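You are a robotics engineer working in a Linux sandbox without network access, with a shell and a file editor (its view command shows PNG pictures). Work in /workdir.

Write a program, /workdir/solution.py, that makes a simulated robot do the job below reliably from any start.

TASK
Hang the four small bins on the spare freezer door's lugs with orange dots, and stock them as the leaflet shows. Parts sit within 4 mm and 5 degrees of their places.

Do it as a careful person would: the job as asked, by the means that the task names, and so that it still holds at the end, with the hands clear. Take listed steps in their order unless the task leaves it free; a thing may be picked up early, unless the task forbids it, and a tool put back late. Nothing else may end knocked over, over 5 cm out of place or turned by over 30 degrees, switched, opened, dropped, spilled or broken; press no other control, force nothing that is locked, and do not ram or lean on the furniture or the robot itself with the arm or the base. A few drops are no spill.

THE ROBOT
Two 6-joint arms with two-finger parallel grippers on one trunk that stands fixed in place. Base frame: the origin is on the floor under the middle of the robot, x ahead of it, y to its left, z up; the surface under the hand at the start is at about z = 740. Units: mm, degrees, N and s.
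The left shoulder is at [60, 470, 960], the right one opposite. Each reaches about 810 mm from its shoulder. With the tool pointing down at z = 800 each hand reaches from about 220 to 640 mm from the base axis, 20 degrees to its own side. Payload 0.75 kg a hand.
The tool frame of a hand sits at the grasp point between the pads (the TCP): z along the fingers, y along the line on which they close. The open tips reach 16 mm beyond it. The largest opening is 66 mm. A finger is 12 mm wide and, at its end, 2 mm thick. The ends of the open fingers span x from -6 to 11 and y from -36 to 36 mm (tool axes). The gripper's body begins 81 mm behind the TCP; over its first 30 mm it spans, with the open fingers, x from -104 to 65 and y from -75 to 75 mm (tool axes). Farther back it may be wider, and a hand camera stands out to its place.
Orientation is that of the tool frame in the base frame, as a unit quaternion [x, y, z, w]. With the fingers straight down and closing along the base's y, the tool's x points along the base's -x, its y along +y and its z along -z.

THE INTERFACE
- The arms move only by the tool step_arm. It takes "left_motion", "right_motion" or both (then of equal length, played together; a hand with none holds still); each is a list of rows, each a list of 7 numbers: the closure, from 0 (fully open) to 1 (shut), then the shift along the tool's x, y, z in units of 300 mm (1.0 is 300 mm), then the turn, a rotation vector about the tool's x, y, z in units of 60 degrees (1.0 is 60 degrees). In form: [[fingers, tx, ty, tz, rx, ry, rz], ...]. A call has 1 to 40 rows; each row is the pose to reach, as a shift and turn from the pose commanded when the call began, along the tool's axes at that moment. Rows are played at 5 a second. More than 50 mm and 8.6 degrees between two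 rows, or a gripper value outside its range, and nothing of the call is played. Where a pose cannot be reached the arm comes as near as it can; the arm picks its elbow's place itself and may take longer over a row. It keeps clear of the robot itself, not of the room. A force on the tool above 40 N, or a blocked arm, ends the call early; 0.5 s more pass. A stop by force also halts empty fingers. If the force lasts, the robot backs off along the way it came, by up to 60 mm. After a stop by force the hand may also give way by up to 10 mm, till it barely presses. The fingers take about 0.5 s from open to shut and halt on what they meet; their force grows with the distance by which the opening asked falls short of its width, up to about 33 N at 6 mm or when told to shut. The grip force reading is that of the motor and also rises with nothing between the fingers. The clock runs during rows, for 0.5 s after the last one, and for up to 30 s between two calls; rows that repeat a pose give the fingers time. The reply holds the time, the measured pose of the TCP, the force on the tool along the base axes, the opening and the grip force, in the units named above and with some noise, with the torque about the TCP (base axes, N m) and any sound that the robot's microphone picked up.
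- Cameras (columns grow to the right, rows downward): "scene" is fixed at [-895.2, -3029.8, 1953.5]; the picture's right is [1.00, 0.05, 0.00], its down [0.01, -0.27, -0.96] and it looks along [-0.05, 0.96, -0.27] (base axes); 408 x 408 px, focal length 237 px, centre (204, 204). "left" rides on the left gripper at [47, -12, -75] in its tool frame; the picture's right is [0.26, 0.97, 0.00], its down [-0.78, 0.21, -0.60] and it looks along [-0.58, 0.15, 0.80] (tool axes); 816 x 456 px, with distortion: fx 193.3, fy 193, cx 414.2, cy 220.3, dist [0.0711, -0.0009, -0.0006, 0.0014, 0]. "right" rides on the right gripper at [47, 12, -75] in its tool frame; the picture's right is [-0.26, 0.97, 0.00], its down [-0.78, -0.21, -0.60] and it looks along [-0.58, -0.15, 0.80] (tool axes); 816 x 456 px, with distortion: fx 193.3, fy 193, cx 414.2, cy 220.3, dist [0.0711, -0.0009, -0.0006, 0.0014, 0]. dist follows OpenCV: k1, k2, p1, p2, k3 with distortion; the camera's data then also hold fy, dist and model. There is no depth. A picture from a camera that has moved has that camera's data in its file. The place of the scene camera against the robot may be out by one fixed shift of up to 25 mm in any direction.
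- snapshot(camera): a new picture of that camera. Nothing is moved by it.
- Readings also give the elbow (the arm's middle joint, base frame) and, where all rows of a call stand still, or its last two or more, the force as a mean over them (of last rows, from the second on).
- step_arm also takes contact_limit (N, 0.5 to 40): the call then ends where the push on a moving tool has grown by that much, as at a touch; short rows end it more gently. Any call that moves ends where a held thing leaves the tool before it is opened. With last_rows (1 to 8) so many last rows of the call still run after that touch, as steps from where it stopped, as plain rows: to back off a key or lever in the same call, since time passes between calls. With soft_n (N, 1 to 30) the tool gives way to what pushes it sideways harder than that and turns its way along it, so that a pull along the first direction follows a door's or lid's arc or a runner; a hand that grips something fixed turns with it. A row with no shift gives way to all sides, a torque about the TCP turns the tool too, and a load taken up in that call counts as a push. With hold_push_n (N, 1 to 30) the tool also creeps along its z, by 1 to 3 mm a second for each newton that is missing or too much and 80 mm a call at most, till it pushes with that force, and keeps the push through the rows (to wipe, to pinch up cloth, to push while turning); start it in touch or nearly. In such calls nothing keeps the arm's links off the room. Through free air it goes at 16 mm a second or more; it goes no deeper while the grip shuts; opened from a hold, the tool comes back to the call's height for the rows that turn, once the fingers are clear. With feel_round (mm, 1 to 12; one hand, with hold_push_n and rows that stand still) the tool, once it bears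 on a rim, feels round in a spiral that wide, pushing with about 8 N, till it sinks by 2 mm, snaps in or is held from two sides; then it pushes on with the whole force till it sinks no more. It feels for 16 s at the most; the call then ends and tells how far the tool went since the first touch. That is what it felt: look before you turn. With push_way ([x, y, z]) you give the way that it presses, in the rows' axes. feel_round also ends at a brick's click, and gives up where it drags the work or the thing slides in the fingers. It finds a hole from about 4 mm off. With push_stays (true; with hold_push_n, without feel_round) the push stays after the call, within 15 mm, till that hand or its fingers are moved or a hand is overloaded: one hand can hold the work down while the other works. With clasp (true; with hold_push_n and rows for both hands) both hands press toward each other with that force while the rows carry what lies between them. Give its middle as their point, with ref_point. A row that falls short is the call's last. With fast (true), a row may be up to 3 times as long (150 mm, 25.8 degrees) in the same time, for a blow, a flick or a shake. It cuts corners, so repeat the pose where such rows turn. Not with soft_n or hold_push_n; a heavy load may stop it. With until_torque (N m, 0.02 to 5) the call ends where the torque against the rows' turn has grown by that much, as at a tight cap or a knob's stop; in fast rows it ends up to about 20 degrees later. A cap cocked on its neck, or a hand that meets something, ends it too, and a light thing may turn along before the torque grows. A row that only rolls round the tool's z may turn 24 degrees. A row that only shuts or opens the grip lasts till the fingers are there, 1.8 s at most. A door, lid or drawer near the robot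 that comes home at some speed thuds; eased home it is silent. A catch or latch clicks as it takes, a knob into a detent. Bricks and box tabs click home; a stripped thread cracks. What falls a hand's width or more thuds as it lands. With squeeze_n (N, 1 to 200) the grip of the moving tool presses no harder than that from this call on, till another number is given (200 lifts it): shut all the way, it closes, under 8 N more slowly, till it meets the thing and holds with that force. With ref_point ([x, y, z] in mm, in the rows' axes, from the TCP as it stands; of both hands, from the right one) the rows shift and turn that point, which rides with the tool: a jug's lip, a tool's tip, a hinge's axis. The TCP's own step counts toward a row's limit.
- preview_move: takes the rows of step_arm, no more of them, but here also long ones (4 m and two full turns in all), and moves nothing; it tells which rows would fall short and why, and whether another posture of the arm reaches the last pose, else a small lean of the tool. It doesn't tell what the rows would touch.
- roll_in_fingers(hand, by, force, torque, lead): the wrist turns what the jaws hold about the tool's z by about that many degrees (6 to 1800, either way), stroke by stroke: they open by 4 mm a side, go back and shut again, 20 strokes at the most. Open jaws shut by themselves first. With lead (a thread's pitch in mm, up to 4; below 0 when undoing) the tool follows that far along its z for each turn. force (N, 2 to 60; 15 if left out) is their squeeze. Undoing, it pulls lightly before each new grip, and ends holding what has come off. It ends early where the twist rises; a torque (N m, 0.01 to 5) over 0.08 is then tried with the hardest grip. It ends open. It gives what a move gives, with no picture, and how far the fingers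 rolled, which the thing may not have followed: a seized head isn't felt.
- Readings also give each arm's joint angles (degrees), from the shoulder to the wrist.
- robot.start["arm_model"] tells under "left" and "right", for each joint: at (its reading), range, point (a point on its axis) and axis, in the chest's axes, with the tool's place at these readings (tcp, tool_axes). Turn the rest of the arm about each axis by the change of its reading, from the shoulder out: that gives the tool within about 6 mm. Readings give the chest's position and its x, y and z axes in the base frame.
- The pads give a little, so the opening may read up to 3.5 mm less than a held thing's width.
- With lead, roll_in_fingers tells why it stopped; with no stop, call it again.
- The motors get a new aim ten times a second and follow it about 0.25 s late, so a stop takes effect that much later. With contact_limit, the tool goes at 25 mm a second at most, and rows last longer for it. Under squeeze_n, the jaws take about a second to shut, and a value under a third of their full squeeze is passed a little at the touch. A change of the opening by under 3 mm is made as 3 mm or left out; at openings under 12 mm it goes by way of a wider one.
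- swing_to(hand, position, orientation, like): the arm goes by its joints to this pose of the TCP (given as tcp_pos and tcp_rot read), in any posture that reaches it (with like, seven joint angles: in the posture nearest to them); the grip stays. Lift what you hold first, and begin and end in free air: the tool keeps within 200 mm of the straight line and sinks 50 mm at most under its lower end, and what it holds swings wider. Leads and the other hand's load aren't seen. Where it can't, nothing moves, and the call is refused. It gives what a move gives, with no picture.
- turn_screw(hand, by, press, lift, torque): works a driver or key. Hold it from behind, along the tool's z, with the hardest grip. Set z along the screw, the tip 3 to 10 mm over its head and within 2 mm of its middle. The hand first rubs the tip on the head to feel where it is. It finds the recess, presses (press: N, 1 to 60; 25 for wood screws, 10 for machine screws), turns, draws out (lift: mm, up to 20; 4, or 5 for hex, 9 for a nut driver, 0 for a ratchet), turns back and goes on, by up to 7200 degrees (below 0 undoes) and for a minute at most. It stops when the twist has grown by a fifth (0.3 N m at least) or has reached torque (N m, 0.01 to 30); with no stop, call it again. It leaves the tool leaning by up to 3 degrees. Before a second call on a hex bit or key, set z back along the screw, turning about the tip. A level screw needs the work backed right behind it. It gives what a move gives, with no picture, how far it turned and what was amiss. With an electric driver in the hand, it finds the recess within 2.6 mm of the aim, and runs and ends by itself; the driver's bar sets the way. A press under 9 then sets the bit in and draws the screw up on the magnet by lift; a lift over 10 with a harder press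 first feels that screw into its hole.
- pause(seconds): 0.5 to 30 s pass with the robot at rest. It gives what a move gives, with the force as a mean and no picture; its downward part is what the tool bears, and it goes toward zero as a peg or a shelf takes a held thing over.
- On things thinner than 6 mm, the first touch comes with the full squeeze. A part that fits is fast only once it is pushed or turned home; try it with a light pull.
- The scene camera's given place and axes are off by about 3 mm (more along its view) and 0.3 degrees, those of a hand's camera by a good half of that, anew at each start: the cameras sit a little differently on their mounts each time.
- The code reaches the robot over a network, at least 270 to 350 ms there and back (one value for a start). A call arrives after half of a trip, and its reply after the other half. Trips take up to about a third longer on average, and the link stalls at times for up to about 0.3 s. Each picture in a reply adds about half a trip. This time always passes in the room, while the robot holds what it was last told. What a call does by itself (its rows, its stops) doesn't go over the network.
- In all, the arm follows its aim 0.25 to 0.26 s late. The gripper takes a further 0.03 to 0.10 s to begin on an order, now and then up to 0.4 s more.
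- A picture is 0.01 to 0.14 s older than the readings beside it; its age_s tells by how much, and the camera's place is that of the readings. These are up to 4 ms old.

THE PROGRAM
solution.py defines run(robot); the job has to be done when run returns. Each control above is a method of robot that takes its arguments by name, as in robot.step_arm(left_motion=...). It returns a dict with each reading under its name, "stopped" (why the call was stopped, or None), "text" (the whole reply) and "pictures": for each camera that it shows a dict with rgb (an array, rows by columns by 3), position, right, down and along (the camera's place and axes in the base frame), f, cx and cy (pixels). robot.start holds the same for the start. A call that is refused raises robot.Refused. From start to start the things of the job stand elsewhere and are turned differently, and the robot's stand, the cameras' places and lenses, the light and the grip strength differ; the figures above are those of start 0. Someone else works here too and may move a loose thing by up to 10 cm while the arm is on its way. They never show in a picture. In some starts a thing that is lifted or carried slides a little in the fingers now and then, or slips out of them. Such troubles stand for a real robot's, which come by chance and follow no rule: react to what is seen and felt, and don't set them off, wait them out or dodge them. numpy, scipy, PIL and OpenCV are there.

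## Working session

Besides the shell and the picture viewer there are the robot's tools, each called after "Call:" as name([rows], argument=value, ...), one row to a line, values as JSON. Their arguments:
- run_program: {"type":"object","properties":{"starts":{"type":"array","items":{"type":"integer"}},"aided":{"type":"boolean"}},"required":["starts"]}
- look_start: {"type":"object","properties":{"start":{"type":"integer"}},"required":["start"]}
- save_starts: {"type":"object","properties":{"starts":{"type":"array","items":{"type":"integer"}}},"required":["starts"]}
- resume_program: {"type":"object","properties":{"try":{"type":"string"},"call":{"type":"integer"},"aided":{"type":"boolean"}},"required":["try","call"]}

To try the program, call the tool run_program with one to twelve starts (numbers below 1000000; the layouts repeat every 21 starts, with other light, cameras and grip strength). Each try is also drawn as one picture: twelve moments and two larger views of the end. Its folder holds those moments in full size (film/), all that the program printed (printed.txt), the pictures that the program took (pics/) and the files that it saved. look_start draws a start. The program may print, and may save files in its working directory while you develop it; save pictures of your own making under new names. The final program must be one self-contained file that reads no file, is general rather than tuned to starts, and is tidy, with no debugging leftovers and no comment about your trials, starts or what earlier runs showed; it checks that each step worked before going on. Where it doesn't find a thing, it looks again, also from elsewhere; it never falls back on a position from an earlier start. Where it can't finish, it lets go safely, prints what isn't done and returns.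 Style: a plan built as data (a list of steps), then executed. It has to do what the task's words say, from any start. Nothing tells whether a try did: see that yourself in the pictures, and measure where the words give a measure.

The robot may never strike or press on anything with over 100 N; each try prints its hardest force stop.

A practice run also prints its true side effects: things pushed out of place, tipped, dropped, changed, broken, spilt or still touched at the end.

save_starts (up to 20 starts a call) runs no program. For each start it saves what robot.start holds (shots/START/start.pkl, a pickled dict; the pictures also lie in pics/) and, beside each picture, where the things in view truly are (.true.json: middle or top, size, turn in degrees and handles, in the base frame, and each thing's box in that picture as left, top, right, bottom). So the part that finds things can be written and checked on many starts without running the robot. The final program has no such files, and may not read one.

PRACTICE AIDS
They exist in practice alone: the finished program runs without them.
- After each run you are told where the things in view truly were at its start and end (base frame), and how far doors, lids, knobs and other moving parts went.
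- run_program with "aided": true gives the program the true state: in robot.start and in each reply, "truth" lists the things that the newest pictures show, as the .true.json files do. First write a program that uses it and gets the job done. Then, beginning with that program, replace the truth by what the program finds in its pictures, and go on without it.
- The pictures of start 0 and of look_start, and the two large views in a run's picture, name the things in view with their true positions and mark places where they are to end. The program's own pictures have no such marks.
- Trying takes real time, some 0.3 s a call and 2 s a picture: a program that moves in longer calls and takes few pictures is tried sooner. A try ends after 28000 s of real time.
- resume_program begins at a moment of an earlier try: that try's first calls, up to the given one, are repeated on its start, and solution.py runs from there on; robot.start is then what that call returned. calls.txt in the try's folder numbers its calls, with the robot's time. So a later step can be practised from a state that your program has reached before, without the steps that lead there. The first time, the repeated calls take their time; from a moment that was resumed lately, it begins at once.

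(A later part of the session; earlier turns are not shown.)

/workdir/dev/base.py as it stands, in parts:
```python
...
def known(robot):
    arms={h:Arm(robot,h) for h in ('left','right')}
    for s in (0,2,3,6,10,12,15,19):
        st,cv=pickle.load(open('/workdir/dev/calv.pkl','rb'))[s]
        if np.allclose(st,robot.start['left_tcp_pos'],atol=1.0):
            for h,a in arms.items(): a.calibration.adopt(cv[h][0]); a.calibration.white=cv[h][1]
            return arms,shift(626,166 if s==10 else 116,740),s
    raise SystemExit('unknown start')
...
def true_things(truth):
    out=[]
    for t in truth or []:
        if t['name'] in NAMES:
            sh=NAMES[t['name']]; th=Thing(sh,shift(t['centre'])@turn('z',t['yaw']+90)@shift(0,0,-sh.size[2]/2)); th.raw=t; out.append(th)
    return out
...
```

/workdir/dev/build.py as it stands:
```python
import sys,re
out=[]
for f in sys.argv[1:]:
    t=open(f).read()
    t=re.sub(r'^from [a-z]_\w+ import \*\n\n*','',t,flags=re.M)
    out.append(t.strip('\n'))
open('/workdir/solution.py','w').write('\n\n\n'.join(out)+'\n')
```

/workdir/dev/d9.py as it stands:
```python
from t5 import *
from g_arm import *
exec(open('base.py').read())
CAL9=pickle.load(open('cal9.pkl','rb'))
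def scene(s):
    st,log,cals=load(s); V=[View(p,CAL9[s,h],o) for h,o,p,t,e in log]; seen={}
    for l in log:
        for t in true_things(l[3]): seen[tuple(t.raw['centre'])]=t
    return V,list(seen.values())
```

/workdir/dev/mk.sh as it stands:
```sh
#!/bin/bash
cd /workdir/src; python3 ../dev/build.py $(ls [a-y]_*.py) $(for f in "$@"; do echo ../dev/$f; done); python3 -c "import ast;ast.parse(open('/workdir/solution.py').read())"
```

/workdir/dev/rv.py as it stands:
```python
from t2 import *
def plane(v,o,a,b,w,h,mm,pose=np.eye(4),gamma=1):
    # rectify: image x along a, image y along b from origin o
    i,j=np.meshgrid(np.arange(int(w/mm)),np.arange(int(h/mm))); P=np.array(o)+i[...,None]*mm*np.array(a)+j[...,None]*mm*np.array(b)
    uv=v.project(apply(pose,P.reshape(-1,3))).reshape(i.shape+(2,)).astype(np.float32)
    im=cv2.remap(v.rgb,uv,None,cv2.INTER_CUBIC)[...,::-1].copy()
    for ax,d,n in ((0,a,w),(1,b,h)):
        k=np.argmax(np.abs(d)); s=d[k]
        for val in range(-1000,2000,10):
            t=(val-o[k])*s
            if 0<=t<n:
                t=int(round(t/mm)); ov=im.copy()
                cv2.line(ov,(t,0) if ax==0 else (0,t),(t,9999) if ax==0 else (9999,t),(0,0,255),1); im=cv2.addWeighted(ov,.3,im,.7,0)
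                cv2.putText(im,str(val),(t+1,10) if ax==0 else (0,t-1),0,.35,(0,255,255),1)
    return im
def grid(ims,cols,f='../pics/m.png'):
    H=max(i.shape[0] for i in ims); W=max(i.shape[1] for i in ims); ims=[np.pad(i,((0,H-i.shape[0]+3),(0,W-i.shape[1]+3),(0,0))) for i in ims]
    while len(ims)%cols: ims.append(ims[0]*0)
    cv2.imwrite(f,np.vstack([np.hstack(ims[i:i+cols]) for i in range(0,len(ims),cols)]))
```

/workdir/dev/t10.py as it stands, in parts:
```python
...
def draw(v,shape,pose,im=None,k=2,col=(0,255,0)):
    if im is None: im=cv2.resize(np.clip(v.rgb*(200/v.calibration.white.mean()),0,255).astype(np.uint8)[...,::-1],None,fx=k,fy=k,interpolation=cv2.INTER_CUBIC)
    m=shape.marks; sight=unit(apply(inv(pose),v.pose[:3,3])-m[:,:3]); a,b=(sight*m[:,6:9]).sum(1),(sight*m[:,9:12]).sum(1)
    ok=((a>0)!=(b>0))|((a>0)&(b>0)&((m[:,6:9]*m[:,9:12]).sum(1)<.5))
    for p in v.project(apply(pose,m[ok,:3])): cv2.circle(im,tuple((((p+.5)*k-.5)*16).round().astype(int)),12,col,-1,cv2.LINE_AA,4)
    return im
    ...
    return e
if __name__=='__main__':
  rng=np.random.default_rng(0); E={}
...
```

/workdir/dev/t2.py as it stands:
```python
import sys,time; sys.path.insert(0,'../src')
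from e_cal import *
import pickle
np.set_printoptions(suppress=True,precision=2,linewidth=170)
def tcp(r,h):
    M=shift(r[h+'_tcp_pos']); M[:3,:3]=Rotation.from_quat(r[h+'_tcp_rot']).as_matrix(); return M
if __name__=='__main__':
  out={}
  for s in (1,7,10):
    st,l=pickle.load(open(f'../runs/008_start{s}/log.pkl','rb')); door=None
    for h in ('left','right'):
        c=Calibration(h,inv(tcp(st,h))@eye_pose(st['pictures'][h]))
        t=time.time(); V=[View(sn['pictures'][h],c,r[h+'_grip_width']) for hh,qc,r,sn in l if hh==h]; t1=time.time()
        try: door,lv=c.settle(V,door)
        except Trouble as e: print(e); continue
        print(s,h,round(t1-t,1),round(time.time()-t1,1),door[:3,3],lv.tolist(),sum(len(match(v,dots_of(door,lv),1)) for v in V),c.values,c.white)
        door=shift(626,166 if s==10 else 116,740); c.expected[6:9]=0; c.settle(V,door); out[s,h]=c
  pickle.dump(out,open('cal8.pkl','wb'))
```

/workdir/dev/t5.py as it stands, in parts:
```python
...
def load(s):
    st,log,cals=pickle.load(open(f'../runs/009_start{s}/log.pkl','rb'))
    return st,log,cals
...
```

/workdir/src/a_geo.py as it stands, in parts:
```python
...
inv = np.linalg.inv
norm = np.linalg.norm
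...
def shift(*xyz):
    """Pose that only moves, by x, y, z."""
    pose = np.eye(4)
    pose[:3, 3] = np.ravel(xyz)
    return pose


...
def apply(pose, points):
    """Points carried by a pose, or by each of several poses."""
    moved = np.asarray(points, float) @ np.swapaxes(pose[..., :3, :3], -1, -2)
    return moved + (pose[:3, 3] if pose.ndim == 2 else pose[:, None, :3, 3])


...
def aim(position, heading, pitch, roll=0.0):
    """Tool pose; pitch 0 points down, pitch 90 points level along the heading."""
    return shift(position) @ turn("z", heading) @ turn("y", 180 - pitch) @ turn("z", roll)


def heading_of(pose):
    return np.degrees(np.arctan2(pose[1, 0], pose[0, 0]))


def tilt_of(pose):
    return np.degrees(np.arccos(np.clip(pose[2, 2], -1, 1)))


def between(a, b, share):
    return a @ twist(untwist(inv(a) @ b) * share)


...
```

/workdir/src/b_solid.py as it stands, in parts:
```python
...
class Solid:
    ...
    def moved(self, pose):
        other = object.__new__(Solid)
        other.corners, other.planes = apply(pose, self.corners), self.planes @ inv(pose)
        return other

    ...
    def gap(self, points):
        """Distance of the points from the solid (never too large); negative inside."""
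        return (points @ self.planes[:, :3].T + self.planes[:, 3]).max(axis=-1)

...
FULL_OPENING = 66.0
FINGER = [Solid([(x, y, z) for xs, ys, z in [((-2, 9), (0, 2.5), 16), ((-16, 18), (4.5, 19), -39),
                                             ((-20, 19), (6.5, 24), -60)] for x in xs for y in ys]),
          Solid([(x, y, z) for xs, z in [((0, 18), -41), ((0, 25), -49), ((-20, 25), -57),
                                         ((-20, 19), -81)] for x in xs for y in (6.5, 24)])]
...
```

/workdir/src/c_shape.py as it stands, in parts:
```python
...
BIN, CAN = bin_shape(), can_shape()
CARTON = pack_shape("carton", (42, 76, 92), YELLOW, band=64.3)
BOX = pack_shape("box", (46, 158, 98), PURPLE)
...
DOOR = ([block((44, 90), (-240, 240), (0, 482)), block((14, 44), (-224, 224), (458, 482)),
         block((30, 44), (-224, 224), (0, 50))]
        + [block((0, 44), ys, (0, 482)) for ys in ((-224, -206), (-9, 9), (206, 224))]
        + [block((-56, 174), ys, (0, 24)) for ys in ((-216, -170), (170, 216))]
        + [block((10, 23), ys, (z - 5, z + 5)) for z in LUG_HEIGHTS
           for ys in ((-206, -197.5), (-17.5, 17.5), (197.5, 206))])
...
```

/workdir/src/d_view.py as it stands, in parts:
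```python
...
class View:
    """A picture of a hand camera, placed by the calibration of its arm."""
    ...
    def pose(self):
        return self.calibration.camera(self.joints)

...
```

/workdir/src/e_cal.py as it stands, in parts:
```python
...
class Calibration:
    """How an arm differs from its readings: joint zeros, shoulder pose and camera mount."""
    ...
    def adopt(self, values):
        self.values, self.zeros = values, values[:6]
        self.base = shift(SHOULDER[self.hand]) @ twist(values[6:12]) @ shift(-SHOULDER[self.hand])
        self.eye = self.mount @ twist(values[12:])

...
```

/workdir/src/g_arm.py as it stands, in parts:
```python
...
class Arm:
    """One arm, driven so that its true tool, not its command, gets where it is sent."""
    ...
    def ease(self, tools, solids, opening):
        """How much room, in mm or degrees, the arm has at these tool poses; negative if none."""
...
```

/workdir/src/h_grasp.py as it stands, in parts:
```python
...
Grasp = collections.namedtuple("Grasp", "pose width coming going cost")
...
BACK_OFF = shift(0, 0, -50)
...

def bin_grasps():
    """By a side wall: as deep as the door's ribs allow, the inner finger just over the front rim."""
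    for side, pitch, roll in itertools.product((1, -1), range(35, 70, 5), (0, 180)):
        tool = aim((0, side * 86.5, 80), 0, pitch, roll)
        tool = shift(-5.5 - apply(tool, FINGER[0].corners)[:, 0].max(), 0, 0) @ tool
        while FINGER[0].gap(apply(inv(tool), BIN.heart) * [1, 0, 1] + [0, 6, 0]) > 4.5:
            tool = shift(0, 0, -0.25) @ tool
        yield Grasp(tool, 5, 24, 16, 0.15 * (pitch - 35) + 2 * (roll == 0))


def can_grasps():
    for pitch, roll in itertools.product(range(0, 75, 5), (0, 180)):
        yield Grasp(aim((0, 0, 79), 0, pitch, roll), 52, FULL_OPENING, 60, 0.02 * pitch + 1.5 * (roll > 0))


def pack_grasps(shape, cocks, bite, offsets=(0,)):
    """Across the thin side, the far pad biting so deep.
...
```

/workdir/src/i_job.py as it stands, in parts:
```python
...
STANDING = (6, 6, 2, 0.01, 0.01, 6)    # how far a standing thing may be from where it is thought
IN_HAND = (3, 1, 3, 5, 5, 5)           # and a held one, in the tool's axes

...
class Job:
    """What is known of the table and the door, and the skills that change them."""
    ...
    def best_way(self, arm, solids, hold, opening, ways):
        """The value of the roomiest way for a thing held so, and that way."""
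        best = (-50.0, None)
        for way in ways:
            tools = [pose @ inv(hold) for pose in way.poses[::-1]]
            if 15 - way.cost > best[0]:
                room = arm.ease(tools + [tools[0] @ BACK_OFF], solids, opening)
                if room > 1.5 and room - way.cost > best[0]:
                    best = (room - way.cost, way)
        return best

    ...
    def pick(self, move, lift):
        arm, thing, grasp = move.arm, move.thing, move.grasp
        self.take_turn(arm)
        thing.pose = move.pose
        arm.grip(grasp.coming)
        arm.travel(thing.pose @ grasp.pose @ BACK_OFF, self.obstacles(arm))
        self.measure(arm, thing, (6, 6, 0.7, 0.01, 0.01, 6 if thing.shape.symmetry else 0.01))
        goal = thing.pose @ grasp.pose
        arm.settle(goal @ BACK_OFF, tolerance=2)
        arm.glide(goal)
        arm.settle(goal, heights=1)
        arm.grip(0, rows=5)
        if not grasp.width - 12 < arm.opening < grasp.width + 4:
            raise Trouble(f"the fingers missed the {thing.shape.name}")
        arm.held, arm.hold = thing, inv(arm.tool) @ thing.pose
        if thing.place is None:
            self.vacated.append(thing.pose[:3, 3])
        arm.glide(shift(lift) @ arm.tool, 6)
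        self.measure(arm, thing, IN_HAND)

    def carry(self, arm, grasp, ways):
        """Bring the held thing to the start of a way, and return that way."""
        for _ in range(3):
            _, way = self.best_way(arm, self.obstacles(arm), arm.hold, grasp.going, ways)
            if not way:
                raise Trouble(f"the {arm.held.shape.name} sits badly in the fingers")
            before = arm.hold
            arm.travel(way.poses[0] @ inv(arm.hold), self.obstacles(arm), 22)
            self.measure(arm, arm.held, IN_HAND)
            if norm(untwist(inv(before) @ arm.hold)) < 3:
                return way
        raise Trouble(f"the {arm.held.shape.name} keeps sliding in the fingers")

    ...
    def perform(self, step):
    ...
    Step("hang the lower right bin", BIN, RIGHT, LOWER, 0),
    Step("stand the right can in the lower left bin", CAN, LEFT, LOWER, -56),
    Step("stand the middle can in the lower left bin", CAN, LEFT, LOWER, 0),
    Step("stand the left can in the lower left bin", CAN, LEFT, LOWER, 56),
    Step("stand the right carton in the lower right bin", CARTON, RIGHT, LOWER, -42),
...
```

```bash
cd /workdir; df -h . | tail -1; python3 - <<'E'
import re
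p='src/h_grasp.py'; t=open(p).read()
t=t.replace('''def can_grasps():
    for pitch, roll in itertools.product(range(0, 75, 5), (0, 180)):
        yield Grasp(aim((0, 0, 79), 0, pitch, roll), 52, FULL_OPENING, 60, 0.02 * pitch + 1.5 * (roll > 0))
''','''def can_grasps():
    """Near the top: only the thin ends of the fingers fit between the cans in a bin."""
    for height, pitch, roll in itertools.product((80, 92), range(0, 75, 10), (0, 180)):
        tool = aim((0, 0, height), 0, pitch, roll) @ shift(-3.5, 0, -9)
        yield Grasp(tool, 52, FULL_OPENING, 57, 0.02 * pitch + 1.5 * (roll > 0) + 0.2 * (height - 80))
''')
open(p,'w').write(t)
p='src/i_job.py'; t=open(p).read()
t=t.replace('''arm.ease(tools + [tools[0] @ BACK_OFF], solids, opening)
                if room > 1.5 and''','''arm.ease(tools + [between(tools[0], tools[0] @ BACK_OFF, share) for share in (0.25, 0.5, 1)],
                                solids, opening)
                if room > 0 and''')
t=t.replace('LOWER, -56)','LOWER, -57.5)').replace('LOWER, 56)','LOWER, 57.5)')
open(p,'w').write(t)
E
cd dev; (python3 p1.py 0 1 2 3 4 5 6 7 8 9 > /tmp/p1a.txt 2>&1 &  python3 p1.py 10 11 12 13 14 15 16 17 18 19 > /tmp/p1b.txt 2>&1; wait); cat /tmp/p1a.txt /tmp/p1b.txt | grep -E "start|no arm|Error|RELAY" | cut -c1-100; sed -n 1,14p /tmp/p1a.txt
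```

```text
/dev/vda        252G  2.3G   79G   3% /
start 0 10
bin RELAY l v10.1 from[503. 451.] hd0 tcp[-23. -86.  59.] z[ 0.7  0.  -0.7] x[0.7 0.  0.7] | room15.
start 1 10
bin RELAY l v10.1 from[503. 451.] hd0 tcp[-23. -86.  59.] z[ 0.7  0.  -0.7] x[0.7 0.  0.7] | room15.
start 2 10
can RELAY r v13.5 from[ 624. -194.] hd1 tcp[ 0.  0. 90.] z[ 0.3  0.  -0.9] x[-0.9  0.  -0.3] | room1
bin RELAY l v10.1 from[503. 451.] hd0 tcp[-23. -86.  59.] z[ 0.7  0.  -0.7] x[0.7 0.  0.7] | room15.
start 3 10
bin RELAY l v10.1 from[503. 451.] hd0 tcp[-23. -86.  59.] z[ 0.7  0.  -0.7] x[0.7 0.  0.7] | room15.
start 4 10
carton RELAY r v14.1 from[ 611. -202.] hd-30 tcp[-0. -1. 80.] z[ 0.   0.2 -1. ] x[-0.   1.   0.2] | 
bin RELAY l v2.0 from[503. 451.] hd0 tcp[-18. -86.  62.] z[ 0.7  0.  -0.7] x[-0.7  0.  -0.7] | room9
start 5 10
bin RELAY l v10.1 from[503. 451.] hd0 tcp[-23. -86.  59.] z[ 0.7  0.  -0.7] x[0.7 0.  0.7] | room15.
start 6 9
bin RELAY l v10.1 from[503. 451.] hd0 tcp[-23. -86.  59.] z[ 0.7  0.  -0.7] x[0.7 0.  0.7] | room15.
start 7 10
can RELAY r v14.0 from[ 601. -211.] hd-19 tcp[ 2.  0. 89.] z[ 0.2  0.  -1. ] x[-1.   0.  -0.2] | roo
carton RELAY r v14.3 from[ 488. -199.] hd8 tcp[-0. -2. 80.] z[ 0.  0. -1.] x[-0. -1. -0.] | room15.0
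bin RELAY l v3.6 from[390. 439.] hd1 tcp[-18. -86.  62.] z[ 0.7  0.  -0.7] x[-0.7  0.  -0.7] | room1
start 8 10
bin RELAY l v3.6 from[387. 423.] hd1 tcp[-18. -86.  62.] z[ 0.7  0.  -0.7] x[-0.7  0.  -0.7] | room1
start 9 10
bin RELAY l v10.1 from[503. 451.] hd0 tcp[-23. -86.  59.] z[ 0.7  0.  -0.7] x[0.7 0.  0.7] | room15.
start 10 10
no arm can bring a carton to its place
no arm can bring a bin to its place
start 11 10
bin RELAY l v10.1 from[503. 451.] hd0 tcp[-23. -86.  59.] z[ 0.7  0.  -0.7] x[0.7 0.  0.7] | room15.
start 12 10
can RELAY r v13.4 from[ 633. -237.] hd-24 tcp[ 0.  0. 90.] z[ 0.3  0.  -0.9] x[-0.9  0.  -0.3] | roo
bin RELAY l v10.1 from[501. 441.] hd0 tcp[-23. -86.  59.] z[ 0.7  0.  -0.7] x[0.7 0.  0.7] | room15.
start 13 10
bin RELAY l v10.1 from[503. 451.] hd0 tcp[-23. -86.  59.] z[ 0.7  0.  -0.7] x[0.7 0.  0.7] | room15.
start 14 10
bin RELAY l v10.1 from[503. 451.] hd0 tcp[-23. -86.  59.] z[ 0.7  0.  -0.7] x[0.7 0.  0.7] | room15.
start 15 9
carton RELAY r v13.9 from[ 488. -214.] hd-1 tcp[-0. -2. 80.] z[ 0.  0. -1.] x[-0. -1. -0.] | room15.
bin RELAY l v10.1 from[503. 451.] hd0 tcp[-23. -86.  59.] z[ 0.7  0.  -0.7] x[0.7 0.  0.7] | room15.
start 16 10
can RELAY r v14.0 from[ 499. -242.] hd-47 tcp[ 3.  0. 89.] z[ 0.  0. -1.] x[-1.  0. -0.] | room15.0 
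carton RELAY r v7.9 from[ 616. -211.] hd-134 tcp[-0.  3. 82.] z[ 0.   0.3 -0.9] x[-0.  -0.9 -0.3] | 
bin RELAY l v10.1 from[497. 445.] hd1 tcp[-23. -86.  59.] z[ 0.7  0.  -0.7] x[0.7 0.  0.7] | room15.
start 17 10
bin RELAY l v10.1 from[503. 451.] hd0 tcp[-23. -86.  59.] z[ 0.7  0.  -0.7] x[0.7 0.  0.7] | room15.
start 18 10
bin RELAY l v10.1 from[503. 451.] hd0 tcp[-23. -86.  59.] z[ 0.7  0.  -0.7] x[0.7 0.  0.7] | room15.
start 19 10
bin RELAY l v10.1 from[503. 451.] hd0 tcp[-23. -86.  59.] z[ 0.7  0.  -0.7] x[0.7 0.  0.7] | room15.
start 0 10
bin  l v2.9 from[503. 239.] hd0 tcp[-22. -86.  56.] z[ 0.6  0.  -0.8] x[0.8 0.  0.6] | room4.0 tilt0 hd0 [  38   48   62  -30   45 -125] 0.4s
bin  l v-0.8 from[397. 239.] hd0 tcp[-22.  86.  56.] z[ 0.6  0.  -0.8] x[0.8 0.  0.6] | room4.0 tilt0 hd0 [  41   52   46  -27   57 -129] 0.3s
can  l v10.3 from[399.  35.] hd-110 tcp[-5.  0. 88.] z[ 0.8  0.  -0.6] x[-0.6  0.  -0.8] | room12.7 tilt0 hd-50 [ 21  40  79  56  26 -72] 3.8s
can  l v2.3 from[399. -49.] hd-75 tcp[-7.  0. 86.] z[ 0.9  0.  -0.3] x[-0.3  0.  -0.9] | room4.6 tilt0 hd-40 [  16   37   99  135   32 -148] 2.8s
can  l v-2.4 from[ 410. -142.] hd-44 tcp[ -3.   0. 101.] z[ 0.6  0.  -0.8] x[-0.8  0.  -0.6] | room2.5 tilt0 hd50 [ 31  51  50 -41  76  90] 1.8s
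carton  r v-3.3 from[ 475. -233.] hd-14 tcp[-2. 13. 96.] z[ 0.1  0.3 -0.9] x[ 0.1 -0.9 -0.3] | room7.9 tilt21 hd0 [ 41  58  26  -3  60 -54] 8.3s
carton  r v-5.8 from[ 399. -233.] hd-177 tcp[ -2. -15.  95.] z[ 0.1  0.7 -0.7] x[ 0.1 -0.7 -0.7] | room8.4 tilt22 hd0 [ 38  60  30  29  44 -77] 4.6s
bin  l v-1.6 from[397. 451.] hd0 tcp[-22. -86.  56.] z[ 0.6  0.  -0.8] x[0.8 0.  0.6] | room4.0 tilt0 hd0 [  38   43   36  -22   73 -141] 0.2s
bin RELAY l v10.1 from[503. 451.] hd0 tcp[-23. -86.  59.] z[ 0.7  0.  -0.7] x[0.7 0.  0.7] | room15.0 tilt0 hd-60 [ 30  19 139 130  28  24] 0.5s
bin  l v-3.3 from[450. 239.] hd-60 tcp[-24.  86.  62.] z[ 0.8  0.  -0.6] x[0.6 0.  0.8] | room4.0 tilt0 hd0 [  45   39   43  -42   60 -126] 0.1s
box  l v4.9 from[499. -35.] hd2 tcp[ -2.  -1. 102.] z[ 0.1 -0.4 -0.9] x[ 0.1  0.9 -0.4] | room14.6 tilt20 hd0 [ 20  25  60  16  61 -80] 1.5s
start 1 10
bin  l v2.9 from[503. 239.] hd0 tcp[-22. -86.  56.] z[ 0.6  0.  -0.8] x[0.8 0.  0.6] | room4.0 tilt0 hd0 [  38   48   62  -30   45 -125] 0.4s
```

```bash
cd /workdir/dev; cat > spy.py <<'E'
import traceback
MEAS=[]
class Spy:
    def __init__(s,r): s.r=r; s.start=r.start; s.Refused=r.Refused; s.truth=r.start.get('truth'); s.t=0; s.n=0; s.pic=None
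    def __getattr__(s,k):
        f=getattr(s.r,k)
        def call(**kw):
            x=f(**kw); s.t=x.get('t',s.t); s.n+=1
            if k=='snapshot': s.truth=x.get('truth'); s.pic=x['pictures'][kw['camera']]
            if x.get('stopped'): print('   STOP',k,x['stopped'])
            snd=[l for l in x.get('text','').split('\n') if l.startswith('sound') or 'thud' in l or 'click' in l]
            if snd: print('   SOUND',s.n,snd)
            return x
        return call
def terr(truth,thing):
    ts=[t for t in true_things(truth) if t.shape is thing.shape]
    if not ts: return None,'unseen'
    m=apply(thing.pose,thing.shape.middle[:3,3]); t=min(ts,key=lambda t:norm(np.array(t.raw['centre'])-m)); r=t.raw
    sym=thing.shape.symmetry; dy=((heading_of(thing.pose)-r['yaw']-90+sym/2)%sym-sym/2) if sym else 0
    return t,f"true{np.array(r['centre'],float)} yaw{(r['yaw']+180)%180-90:.1f} tilt{r['tilt']} err{m-r['centre']} dyaw{dy:.1f} tilt{tilt_of(thing.pose):.1f}"
def packpic(p): return dict(p,rgb=cv2.imencode('.png',p['rgb'])[1])
def instrument(spy):
    m0=Job.measure
    def measure(self,arm,thing,spread,*a,**k):
        import sys
        tag=sys._getframe(1).f_code.co_name; guess=arm.tool@arm.hold if thing is arm.held else thing.pose; fit=None
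        try:
            fit=m0(self,arm,thing,spread,*a,**k); return fit
        finally:
            print(f' {spy.n} {tag}',terr(spy.truth,thing)[1],f'e{fit.edges:.2f} c{fit.colour:.2f} n{fit.seen:.0f} d{fit.doubt}' if fit else 'FAILED',f'op{arm.opening}')
            MEAS.append(dict(n=spy.n,tag=tag,hand=arm.hand,opening=arm.opening,pic=packpic(spy.pic),truth=spy.truth,shape=thing.shape.name,guess=guess,pose=thing.pose,held=thing is arm.held,spread=spread,cal=(arm.calibration.mount,arm.calibration.values,arm.calibration.white),door=self.door,others=[(t.shape.name,t.pose) for t in self.things if t is not thing]))
    Job.measure=measure
def known_job(robot):
    spy=Spy(robot); instrument(spy); job=Job(spy); arms,job.door,s=known(spy); job.arms=list(arms.values()); job.levels=[[0,4],[1,5]]
    job.things=true_things(robot.start['truth']); ys=np.concatenate([apply(t.pose,t.shape.skin)[:,1] for t in job.things]); job.span=ys.min(),ys.max()
    return spy,job
E
cat > ex8.py <<'E'
def run(robot):
    spy,job=known_job(robot)
    try:
        for step in PLAN[:2]+PLAN[7:9]:
            print(step.words,f't{spy.t:.0f}'); job.perform(step)
    except Exception: traceback.print_exc(); print(traceback.format_exc()[-500:])
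    pickle.dump(MEAS,open('meas.pkl','wb'))
E
./mk.sh base.py spy.py ex8.py
```

```text
(no output)
```

Call:
run_program(starts=[0,3], aided=true)

```text
start 0: the program ran to its end; ended at 35 s after 15 calls; force stops 0; side effects: mini bin is still touched; picture: runs/017_start0/film.png
truly, at the start (base frame, mm): small door bin middle [397.0, 451.0, 774.0], turned -90.0 degrees; small door bin middle [397.0, 239.0, 774.0], turned -90.0 degrees; small door bin middle [503.0, 451.0, 774.0], turned -90.0 degrees; small door bin middle [503.0, 239.0, 774.0], turned -90.0 degrees; peach nectar can middle [399.0, 35.0, 793.0], turned -110.0 degrees; peach nectar can middle [399.0, -49.0, 793.0], turned -85.0 degrees; peach nectar can middle [410.0, -142.0, 793.0], turned 116.0 degrees; lemon ice carton middle [399.0, -233.0, 790.0], turned -87.0 degrees; lemon ice carton middle [475.0, -233.0, 790.0], turned 76.0 degrees; freeze pop box middle [499.0, -35.0, 793.0], turned -88.0 degrees; blue t-shirt middle [490.0, -495.0, 779.0], its own corners (two of the hem, then the upper outer ends) [[409.0, -490.0, 746.0], [485.0, -472.0, 745.0], [506.0, -593.0, 745.0], [429.0, -422.0, 747.0]], the middle of its top edge [582.0, -548.0, 746.0], 17% lying open; white tub middle [481.0, -505.0, 777.0], turned -90.0 degrees
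truly, at the end (base frame, mm): small door bin middle [397.0, 451.0, 774.0], turned -90.0 degrees; small door bin middle [397.0, 239.0, 774.0], turned -90.0 degrees; small door bin middle [503.0, 451.0, 774.0], turned -90.0 degrees; small door bin middle [495.0, 238.0, 791.0], turned -90.0 degrees; peach nectar can middle [399.0, 35.0, 793.0], turned -110.0 degrees; peach nectar can middle [399.0, -49.0, 793.0], turned -85.0 degrees; peach nectar can middle [410.0, -142.0, 793.0], turned 116.0 degrees; lemon ice carton middle [399.0, -233.0, 790.0], turned -87.0 degrees; lemon ice carton middle [475.0, -233.0, 790.0], turned 76.0 degrees; freeze pop box middle [499.0, -35.0, 793.0], turned -88.0 degrees; bin tray middle [451.0, 345.0, 747.0], turned -90.0 degrees; spare freezer door middle [685.0, 116.0, 981.0], turned -90.0 degrees; stock tray middle [451.0, -105.0, 747.0], turned -90.0 degrees; blue t-shirt middle [490.0, -495.0, 779.0], its own corners (two of the hem, then the upper outer ends) [[409.0, -490.0, 746.0], [485.0, -472.0, 745.0], [506.0, -593.0, 745.0], [429.0, -422.0, 747.0]], the middle of its top edge [582.0, -548.0, 746.0], 17% lying open; white tub middle [481.0, -505.0, 777.0], turned -90.0 degrees
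hang the lower left bin t0
 4 pick true[503. 239. 774.] yaw0.0 tilt0 err[ 0.7  0.4 -1.1] dyaw-0.0 tilt0.0 e0.82 c0.75 n129 d[0.1 0.2 0.1 0.  0.  0.1] op24.1
 15 pick true[495. 238. 791.] yaw0.0 tilt1 err[-0.8 -0.9 -6.6] dyaw1.1 tilt4.7 e0.78 c0.83 n70 d[1.  0.2 0.9 1.  2.  1.1] op2.2
Traceback (most recent call last):
  File "solution.py", line 1353, in run
    print(step.words,f't{spy.t:.0f}'); job.perform(step)
                                       ~~~~~~~~~~~^^^^^^
  File "solution.py", line 1253, in perform
    way = self.carry(move.arm, move.grasp, chosen)
  File "solution.py", line 1206, in carry
    raise Trouble(f"the {arm.held.shape.name} sits badly in the fingers")
<run_path>.Trouble: the bin sits badly in the fingers
Traceback (most recent call last):
  File "solution.py", line 1353, in run
    print(step.words,f't{spy.t:.0f}'); job.perform(step)
                                       ~~~~~~~~~~~^^^^^^
  File "solution.py", line 1253, in perform
    way = self.carry(move.arm, move.grasp, chosen)
  File "solution.py", line 1206, in carry
    raise Trouble(f"the {arm.held.shape.name} sits badly in the fingers")
<run_path>.Trouble: the bin sits badly in the fingers

start 3: the program ran to its end; ended at 35 s after 15 calls; force stops 0; side effects: mini bin is still touched; picture: runs/017_start3/film.png
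truly, at the start (base frame, mm): small door bin middle [397.0, 451.0, 774.0], turned -90.0 degrees; small door bin middle [397.0, 239.0, 774.0], turned -90.0 degrees; small door bin middle [503.0, 451.0, 774.0], turned -90.0 degrees; small door bin middle [503.0, 239.0, 774.0], turned -90.0 degrees; peach nectar can middle [416.0, 29.0, 793.0], turned 111.0 degrees; peach nectar can middle [391.0, -63.0, 793.0], turned -84.0 degrees; peach nectar can middle [376.0, -161.0, 793.0], turned -92.0 degrees; lemon ice carton middle [395.0, -247.0, 790.0], turned -86.0 degrees; lemon ice carton middle [488.0, -201.0, 790.0], turned 5.0 degrees; freeze pop box middle [491.0, -46.0, 793.0], turned -87.0 degrees; blue t-shirt middle [490.0, -495.0, 779.0], its own corners (two of the hem, then the upper outer ends) [[409.0, -490.0, 746.0], [485.0, -472.0, 745.0], [506.0, -593.0, 745.0], [429.0, -422.0, 747.0]], the middle of its top edge [582.0, -548.0, 746.0], 17% lying open; white tub middle [481.0, -505.0, 777.0], turned -90.0 degrees
truly, at the end (base frame, mm): small door bin middle [397.0, 451.0, 774.0], turned -90.0 degrees; small door bin middle [397.0, 239.0, 774.0], turned -90.0 degrees; small door bin middle [503.0, 451.0, 774.0], turned -90.0 degrees; small door bin middle [496.0, 237.0, 791.0], turned -90.0 degrees; peach nectar can middle [416.0, 29.0, 793.0], turned 111.0 degrees; peach nectar can middle [391.0, -63.0, 793.0], turned -84.0 degrees; peach nectar can middle [376.0, -161.0, 793.0], turned -92.0 degrees; lemon ice carton middle [395.0, -247.0, 790.0], turned -86.0 degrees; lemon ice carton middle [488.0, -201.0, 790.0], turned 5.0 degrees; freeze pop box middle [491.0, -46.0, 793.0], turned -87.0 degrees; bin tray middle [451.0, 345.0, 747.0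], turned -90.0 degrees; spare freezer door middle [685.0, 116.0, 981.0], turned -90.0 degrees; stock tray middle [445.0, -118.0, 747.0], turned -89.0 degrees; blue t-shirt middle [490.0, -495.0, 779.0], its own corners (two of the hem, then the upper outer ends) [[409.0, -490.0, 746.0], [485.0, -472.0, 745.0], [506.0, -593.0, 745.0], [429.0, -422.0, 747.0]], the middle of its top edge [582.0, -548.0, 746.0], 17% lying open; white tub middle [481.0, -505.0, 777.0], turned -90.0 degrees
hang the lower left bin t0
 4 pick true[503. 239. 774.] yaw0.0 tilt0 err[ 0.6 -0.3 -0.9] dyaw0.2 tilt0.0 e0.82 c0.85 n118 d[0.1 0.2 0.2 0.  0.  0.1] op24.5
 15 pick true[496. 237. 791.] yaw0.0 tilt1 err[-1.1 -2.5 -6.9] dyaw1.0 tilt5.7 e0.82 c0.80 n60 d[0.9 0.2 1.  0.9 2.  0.9] op2.5
Traceback (most recent call last):
  File "solution.py", line 1353, in run
    print(step.words,f't{spy.t:.0f}'); job.perform(step)
                                       ~~~~~~~~~~~^^^^^^
  File "solution.py", line 1253, in perform
    way = self.carry(move.arm, move.grasp, chosen)
  File "solution.py", line 1206, in carry
    raise Trouble(f"the {arm.held.shape.name} sits badly in the fingers")
<run_path>.Trouble: the bin sits badly in the fingers
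Traceback (most recent call last):
  File "solution.py", line 1353, in run
    print(step.words,f't{spy.t:.0f}'); job.perform(step)
                                       ~~~~~~~~~~~^^^^^^
  File "solution.py", line 1253, in perform
    way = self.carry(move.arm, move.grasp, chosen)
  File "solution.py", line 1206, in carry
    raise Trouble(f"the {arm.held.shape.name} sits badly in the fingers")
<run_path>.Trouble: the bin sits badly in the fingers
```

```bash
cd /workdir/dev; cat > mv.py <<'E'
from t10 import *
from rv import grid
from i_job import *
import glob
SH={s.name:s for s in (BIN,CAN,CARTON,BOX)}
def mload(run):
    M=pickle.load(open(glob.glob(f'../runs/{run}/meas.pkl')[0],'rb'))
    for m in M:
        c=Calibration(m['hand'],m['cal'][0]); c.adopt(m['cal'][1]); c.white=m['cal'][2]
        m['view']=View(dict(m['pic'],rgb=cv2.imdecode(m['pic']['rgb'],1)),c,m['opening']); m['sh']=SH[m['shape']]
        mid=apply(m['pose'],m['sh'].middle[:3,3]); ts=[t for t in true_things(m['truth']) if t.shape is m['sh']]
        m['true']=min(ts,key=lambda t:norm(t.raw['centre']-mid)) if ts else None
        m['screens']=[s.moved(m['door']) for s in DOOR[:6]]+[s.moved(p) for n,p in m['others'] if n!='bin' for s in SH[n].solids]
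    return M
def show(m,k=1.5):
    im=draw(m['view'],m['sh'],m['guess'],k=k,col=(0,0,255)); im=draw(m['view'],m['sh'],m['pose'],im,k=k)
    cv2.putText(im,f"{m['n']} {m['tag']}",(10,im.shape[0]-10),0,1,(255,255,255),2); return im
if __name__=='__main__':
    M=mload(sys.argv[1]); ns=list(map(int,sys.argv[2:])); M=[m for m in M if not ns or m['n'] in ns]
    grid([show(m,1.5 if len(M)<3 else 1) for m in M],1 if len(M)<3 else 2)
E
python3 mv.py 017_start0; cat ../runs/017_start0/calls.txt | cut -c1-200
```

```text
1 1.4 s swing_to
2 3.0 s step_arm
3 11.7 s step_arm
4 12.0 s snapshot
5 14.1 s step_arm
6 17.4 s step_arm
7 19.4 s step_arm
8 21.2 s step_arm
9 23.1 s step_arm
10 24.9 s step_arm
11 26.7 s step_arm
12 28.5 s step_arm
13 30.6 s step_arm
14 33.9 s step_arm
15 34.3 s snapshot
```

View /workdir/pics/m.png

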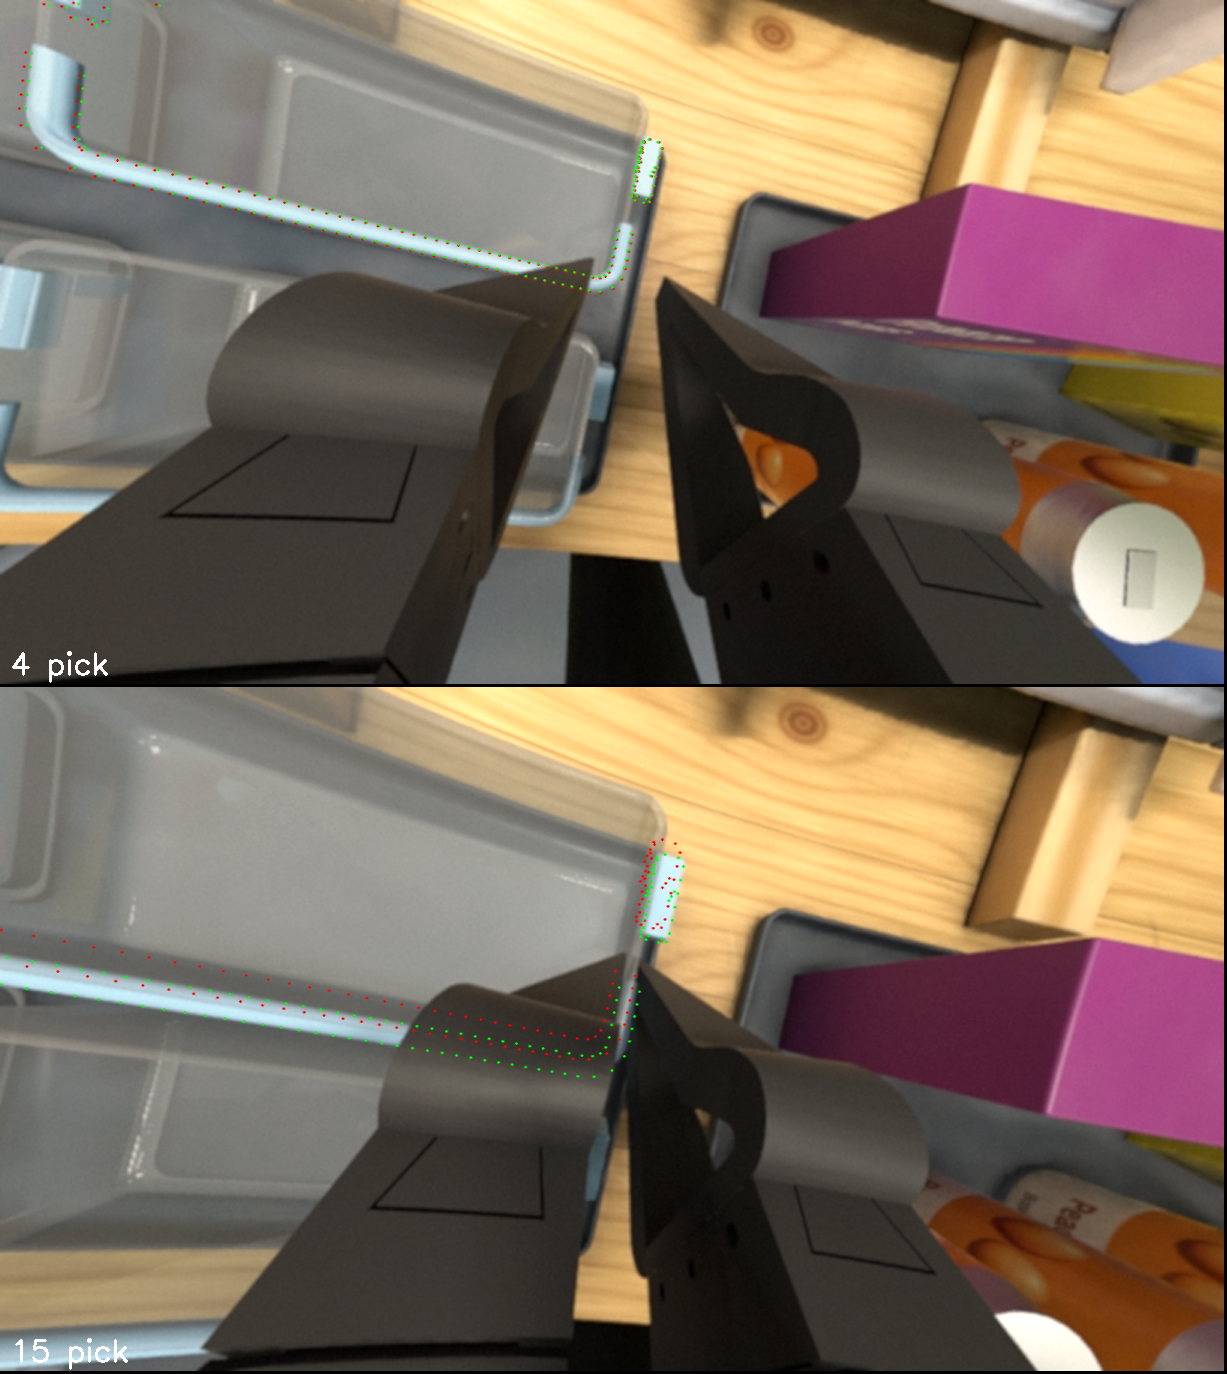

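```bash
cd /workdir/dev; cat > q.py <<'E'
from mv import *
for r in ('017_start0','017_start3'):
    M=mload(r)
    for m in M:
        print(m['n'],'tool',m['view'].tool[:3,3],'guess',apply(m['guess'],[0,0,30]),'true',m['true'].raw)
    print('rel goal',(M[0]['pose']@CARRYING[BIN][15].pose)[:3,3],[ (g.pose[:3,3].round(1)) for g in CARRYING[BIN][14:18]])
E
python3 q.py; ls ../runs/017_start0/film
```

```text
4 tool [453.2 149.5 843. ] guess [503. 239. 774.] true {'name': 'small door bin', 'centre': [503.0, 239.0, 774.0], 'size': [193.0, 84.0, 60.0], 'yaw': -90.0, 'tilt': 0, 'foot_top_z': [744.0, 804.0]}
15 tool [480.6 150.7 818. ] guess [500.6 241.6 791.1] true {'name': 'small door bin', 'centre': [495.0, 238.0, 791.0], 'size': [193.0, 84.0, 60.0], 'yaw': -90.0, 'tilt': 1, 'foot_top_z': [760.0, 822.0]}
rel goal [481.6 152.9 798.6] [array([-16.3, -86.5,  56.5]), array([-22. , -86.5,  55.8]), array([-17.3, -86.5,  59.2]), array([-22.7, -86.5,  57.8])]
4 tool [453.6 150.2 842.9] guess [503. 239. 774.] true {'name': 'small door bin', 'centre': [503.0, 239.0, 774.0], 'size': [193.0, 84.0, 60.0], 'yaw': -90.0, 'tilt': 0, 'foot_top_z': [744.0, 804.0]}
15 tool [481.9 149.7 818.8] guess [501.  239.3 792. ] true {'name': 'small door bin', 'centre': [496.0, 237.0, 791.0], 'size': [193.0, 84.0, 60.0], 'yaw': -90.0, 'tilt': 1, 'foot_top_z': [759.0, 823.0]}
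rel goal [481.7 152.2 798.9] [array([-16.3, -86.5,  56.5]), array([-22. , -86.5,  55.8]), array([-17.3, -86.5,  59.2]), array([-22.7, -86.5,  57.8])]
00_0s.png
01_12s.png
02_12s.png
03_17s.png
04_17s.png
05_23s.png
06_23s.png
07_29s.png
08_29s.png
09_34s.png
10_34s.png
11_35s.png
```

View /workdir/runs/017_start0/film.png

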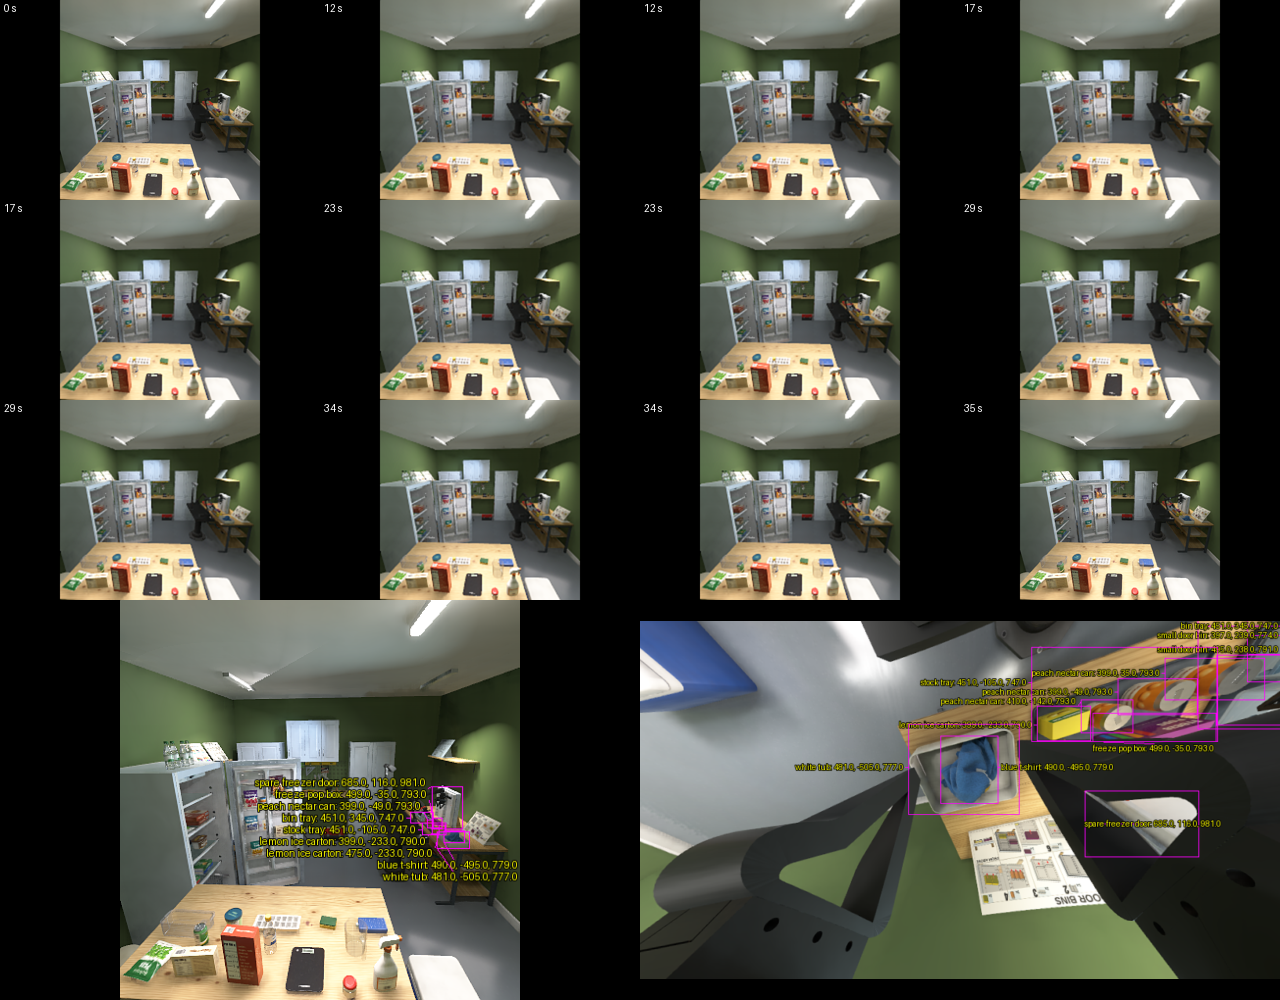

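```bash
cd /workdir; python3 - <<'E'
p='src/h_grasp.py'; t=open(p).read()
a=t.index('def bin_grasps'); b=t.index('def can_grasps')
t=t[:a]+'''def bin_grasps():
    """By a side wall, between the hook and the rounded front corner."""
    for side, pitch, roll in itertools.product((1, -1), range(35, 70, 5), (0, 180)):
        tool = aim((0, side * 86.8, 80), 0, pitch, roll)
        tool = shift(0.5 - apply(tool, FINGER[0].corners)[:, 0].max(), 0, 0) @ tool
        while FINGER[0].gap(apply(inv(tool), (-30, 0, 60)) * [1, 0, 1] + [0, 6, 0]) > 1:
            tool = shift(0, 0, -0.25) @ tool
        yield Grasp(tool, 5, 24, 14, 0.15 * (pitch - 35) + 2 * (roll == 0))


'''+t[b:]
open(p,'w').write(t)
p='src/i_job.py'; t=open(p).read()
t=t.replace('''        arm.held, arm.hold = thing, inv(arm.tool) @ thing.pose
''','''        if thing.shape is BIN:
            self.measure(arm, thing, (3, 1, 0.3, 0.01, 0.01, 1.5))
        arm.held, arm.hold = thing, inv(arm.tool) @ thing.pose
''')
t=t.replace('IN_HAND = (3, 1, 3, 5, 5, 5)           # and a held one, in the tool\'s axes','IN_HAND = {BIN: (0.5, 0.3, 0.5, 1, 1, 1), CAN: (2, 0.5, 2, 2, 5, 2), CARTON: (3, 2, 3, 5, 5, 5), BOX: (3, 2, 3, 5, 5, 5)}')
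t=t.replace('self.measure(arm, thing, IN_HAND)','self.measure(arm, thing, IN_HAND[thing.shape])').replace('self.measure(arm, arm.held, IN_HAND)','self.measure(arm, arm.held, IN_HAND[arm.held.shape])')
open(p,'w').write(t)
p='dev/spy.py'; t=open(p).read()
t=t.replace('''    Job.measure=measure
''','''    Job.measure=measure
    s0=Arm.settle
    def settle(self,goal,*a,**k):
        n=spy.n; r=s0(self,goal,*a,**k)
        if spy.n-n>2 or r>1.5: print(f'   settle {spy.n-n} tries miss {r:.1f}',self.tool[:3,3]-goal[:3,3],'bias',self.bias)
        return r
    Arm.settle=settle
''')
open(p,'w').write(t)
p='dev/ex8.py'; t=open(p).read()
t=t.replace("traceback.print_exc(); print(traceback.format_exc()[-500:])","print(traceback.format_exc()[-300:])")
open(p,'w').write(t)
E
cd dev; python3 p1.py 0 | grep bin; ./mk.sh base.py spy.py ex8.py
```

```text
bin  l v-5.0 from[397. 239.] hd0 tcp[-13. -87.  64.] z[ 0.8  0.  -0.6] x[-0.6  0.  -0.8] | room0.6 tilt0 hd0 [ 40  46  72 -59  35  82] 0.4s
bin  l v-3.6 from[503. 239.] hd0 tcp[-17.  87.  60.] z[ 0.7  0.  -0.7] x[0.7 0.  0.7] | room0.6 tilt0 hd0 [  42   49   56  -41   47 -116] 0.2s
bin  l v-7.8 from[503. 451.] hd0 tcp[-17. -87.  59.] z[ 0.6  0.  -0.8] x[0.8 0.  0.6] | room0.6 tilt0 hd0 [  38   40   43  -26   65 -137] 0.2s
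bin RELAY l v10.8 from[397. 451.] hd0 tcp[-16. -87.  57.] z[ 0.6  0.  -0.8] x[0.8 0.  0.6] | room15.0 tilt0 hd0 [ 51  31 106 -57  32 -82] 0.3s
bin  l v-5.4 from[450. 239.] hd0 tcp[-18.  87.  62.] z[ 0.8  0.  -0.6] x[0.6 0.  0.8] | room0.8 tilt0 hd0 [  44   41   41  -41   60 -128] 0.0s
```

```bash
cd /workdir; sed -i 's/tool = shift(0.5 - apply/tool = shift(-0.5 - apply/; s/Grasp(tool, 5, 24, 14,/Grasp(tool, 5, 24, 12.5,/' src/h_grasp.py; cd dev; python3 p1.py 0 | grep bin; ./mk.sh base.py spy.py ex8.py
```

```text
bin  l v-0.4 from[503. 239.] hd0 tcp[-17. -87.  58.] z[ 0.6  0.  -0.8] x[0.8 0.  0.6] | room0.5 tilt0 hd0 [  37   49   60  -29   46 -126] 0.4s
bin  l v-2.6 from[397. 239.] hd0 tcp[-17.  87.  58.] z[ 0.6  0.  -0.8] x[0.8 0.  0.6] | room0.5 tilt0 hd0 [  41   53   43  -26   58 -131] 0.2s
bin  l v-6.7 from[503. 451.] hd0 tcp[-18. -87.  60.] z[ 0.6  0.  -0.8] x[0.8 0.  0.6] | room1.4 tilt0 hd0 [  38   40   43  -26   65 -137] 0.2s
bin RELAY l v10.8 from[397. 451.] hd0 tcp[-17. -87.  58.] z[ 0.6  0.  -0.8] x[0.8 0.  0.6] | room15.0 tilt0 hd0 [ 51  31 106 -57  32 -82] 0.3s
bin  l v-4.4 from[450. 239.] hd0 tcp[-19.  87.  63.] z[ 0.8  0.  -0.6] x[0.6 0.  0.8] | room1.8 tilt0 hd0 [  44   41   41  -41   60 -127] 0.0s
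```

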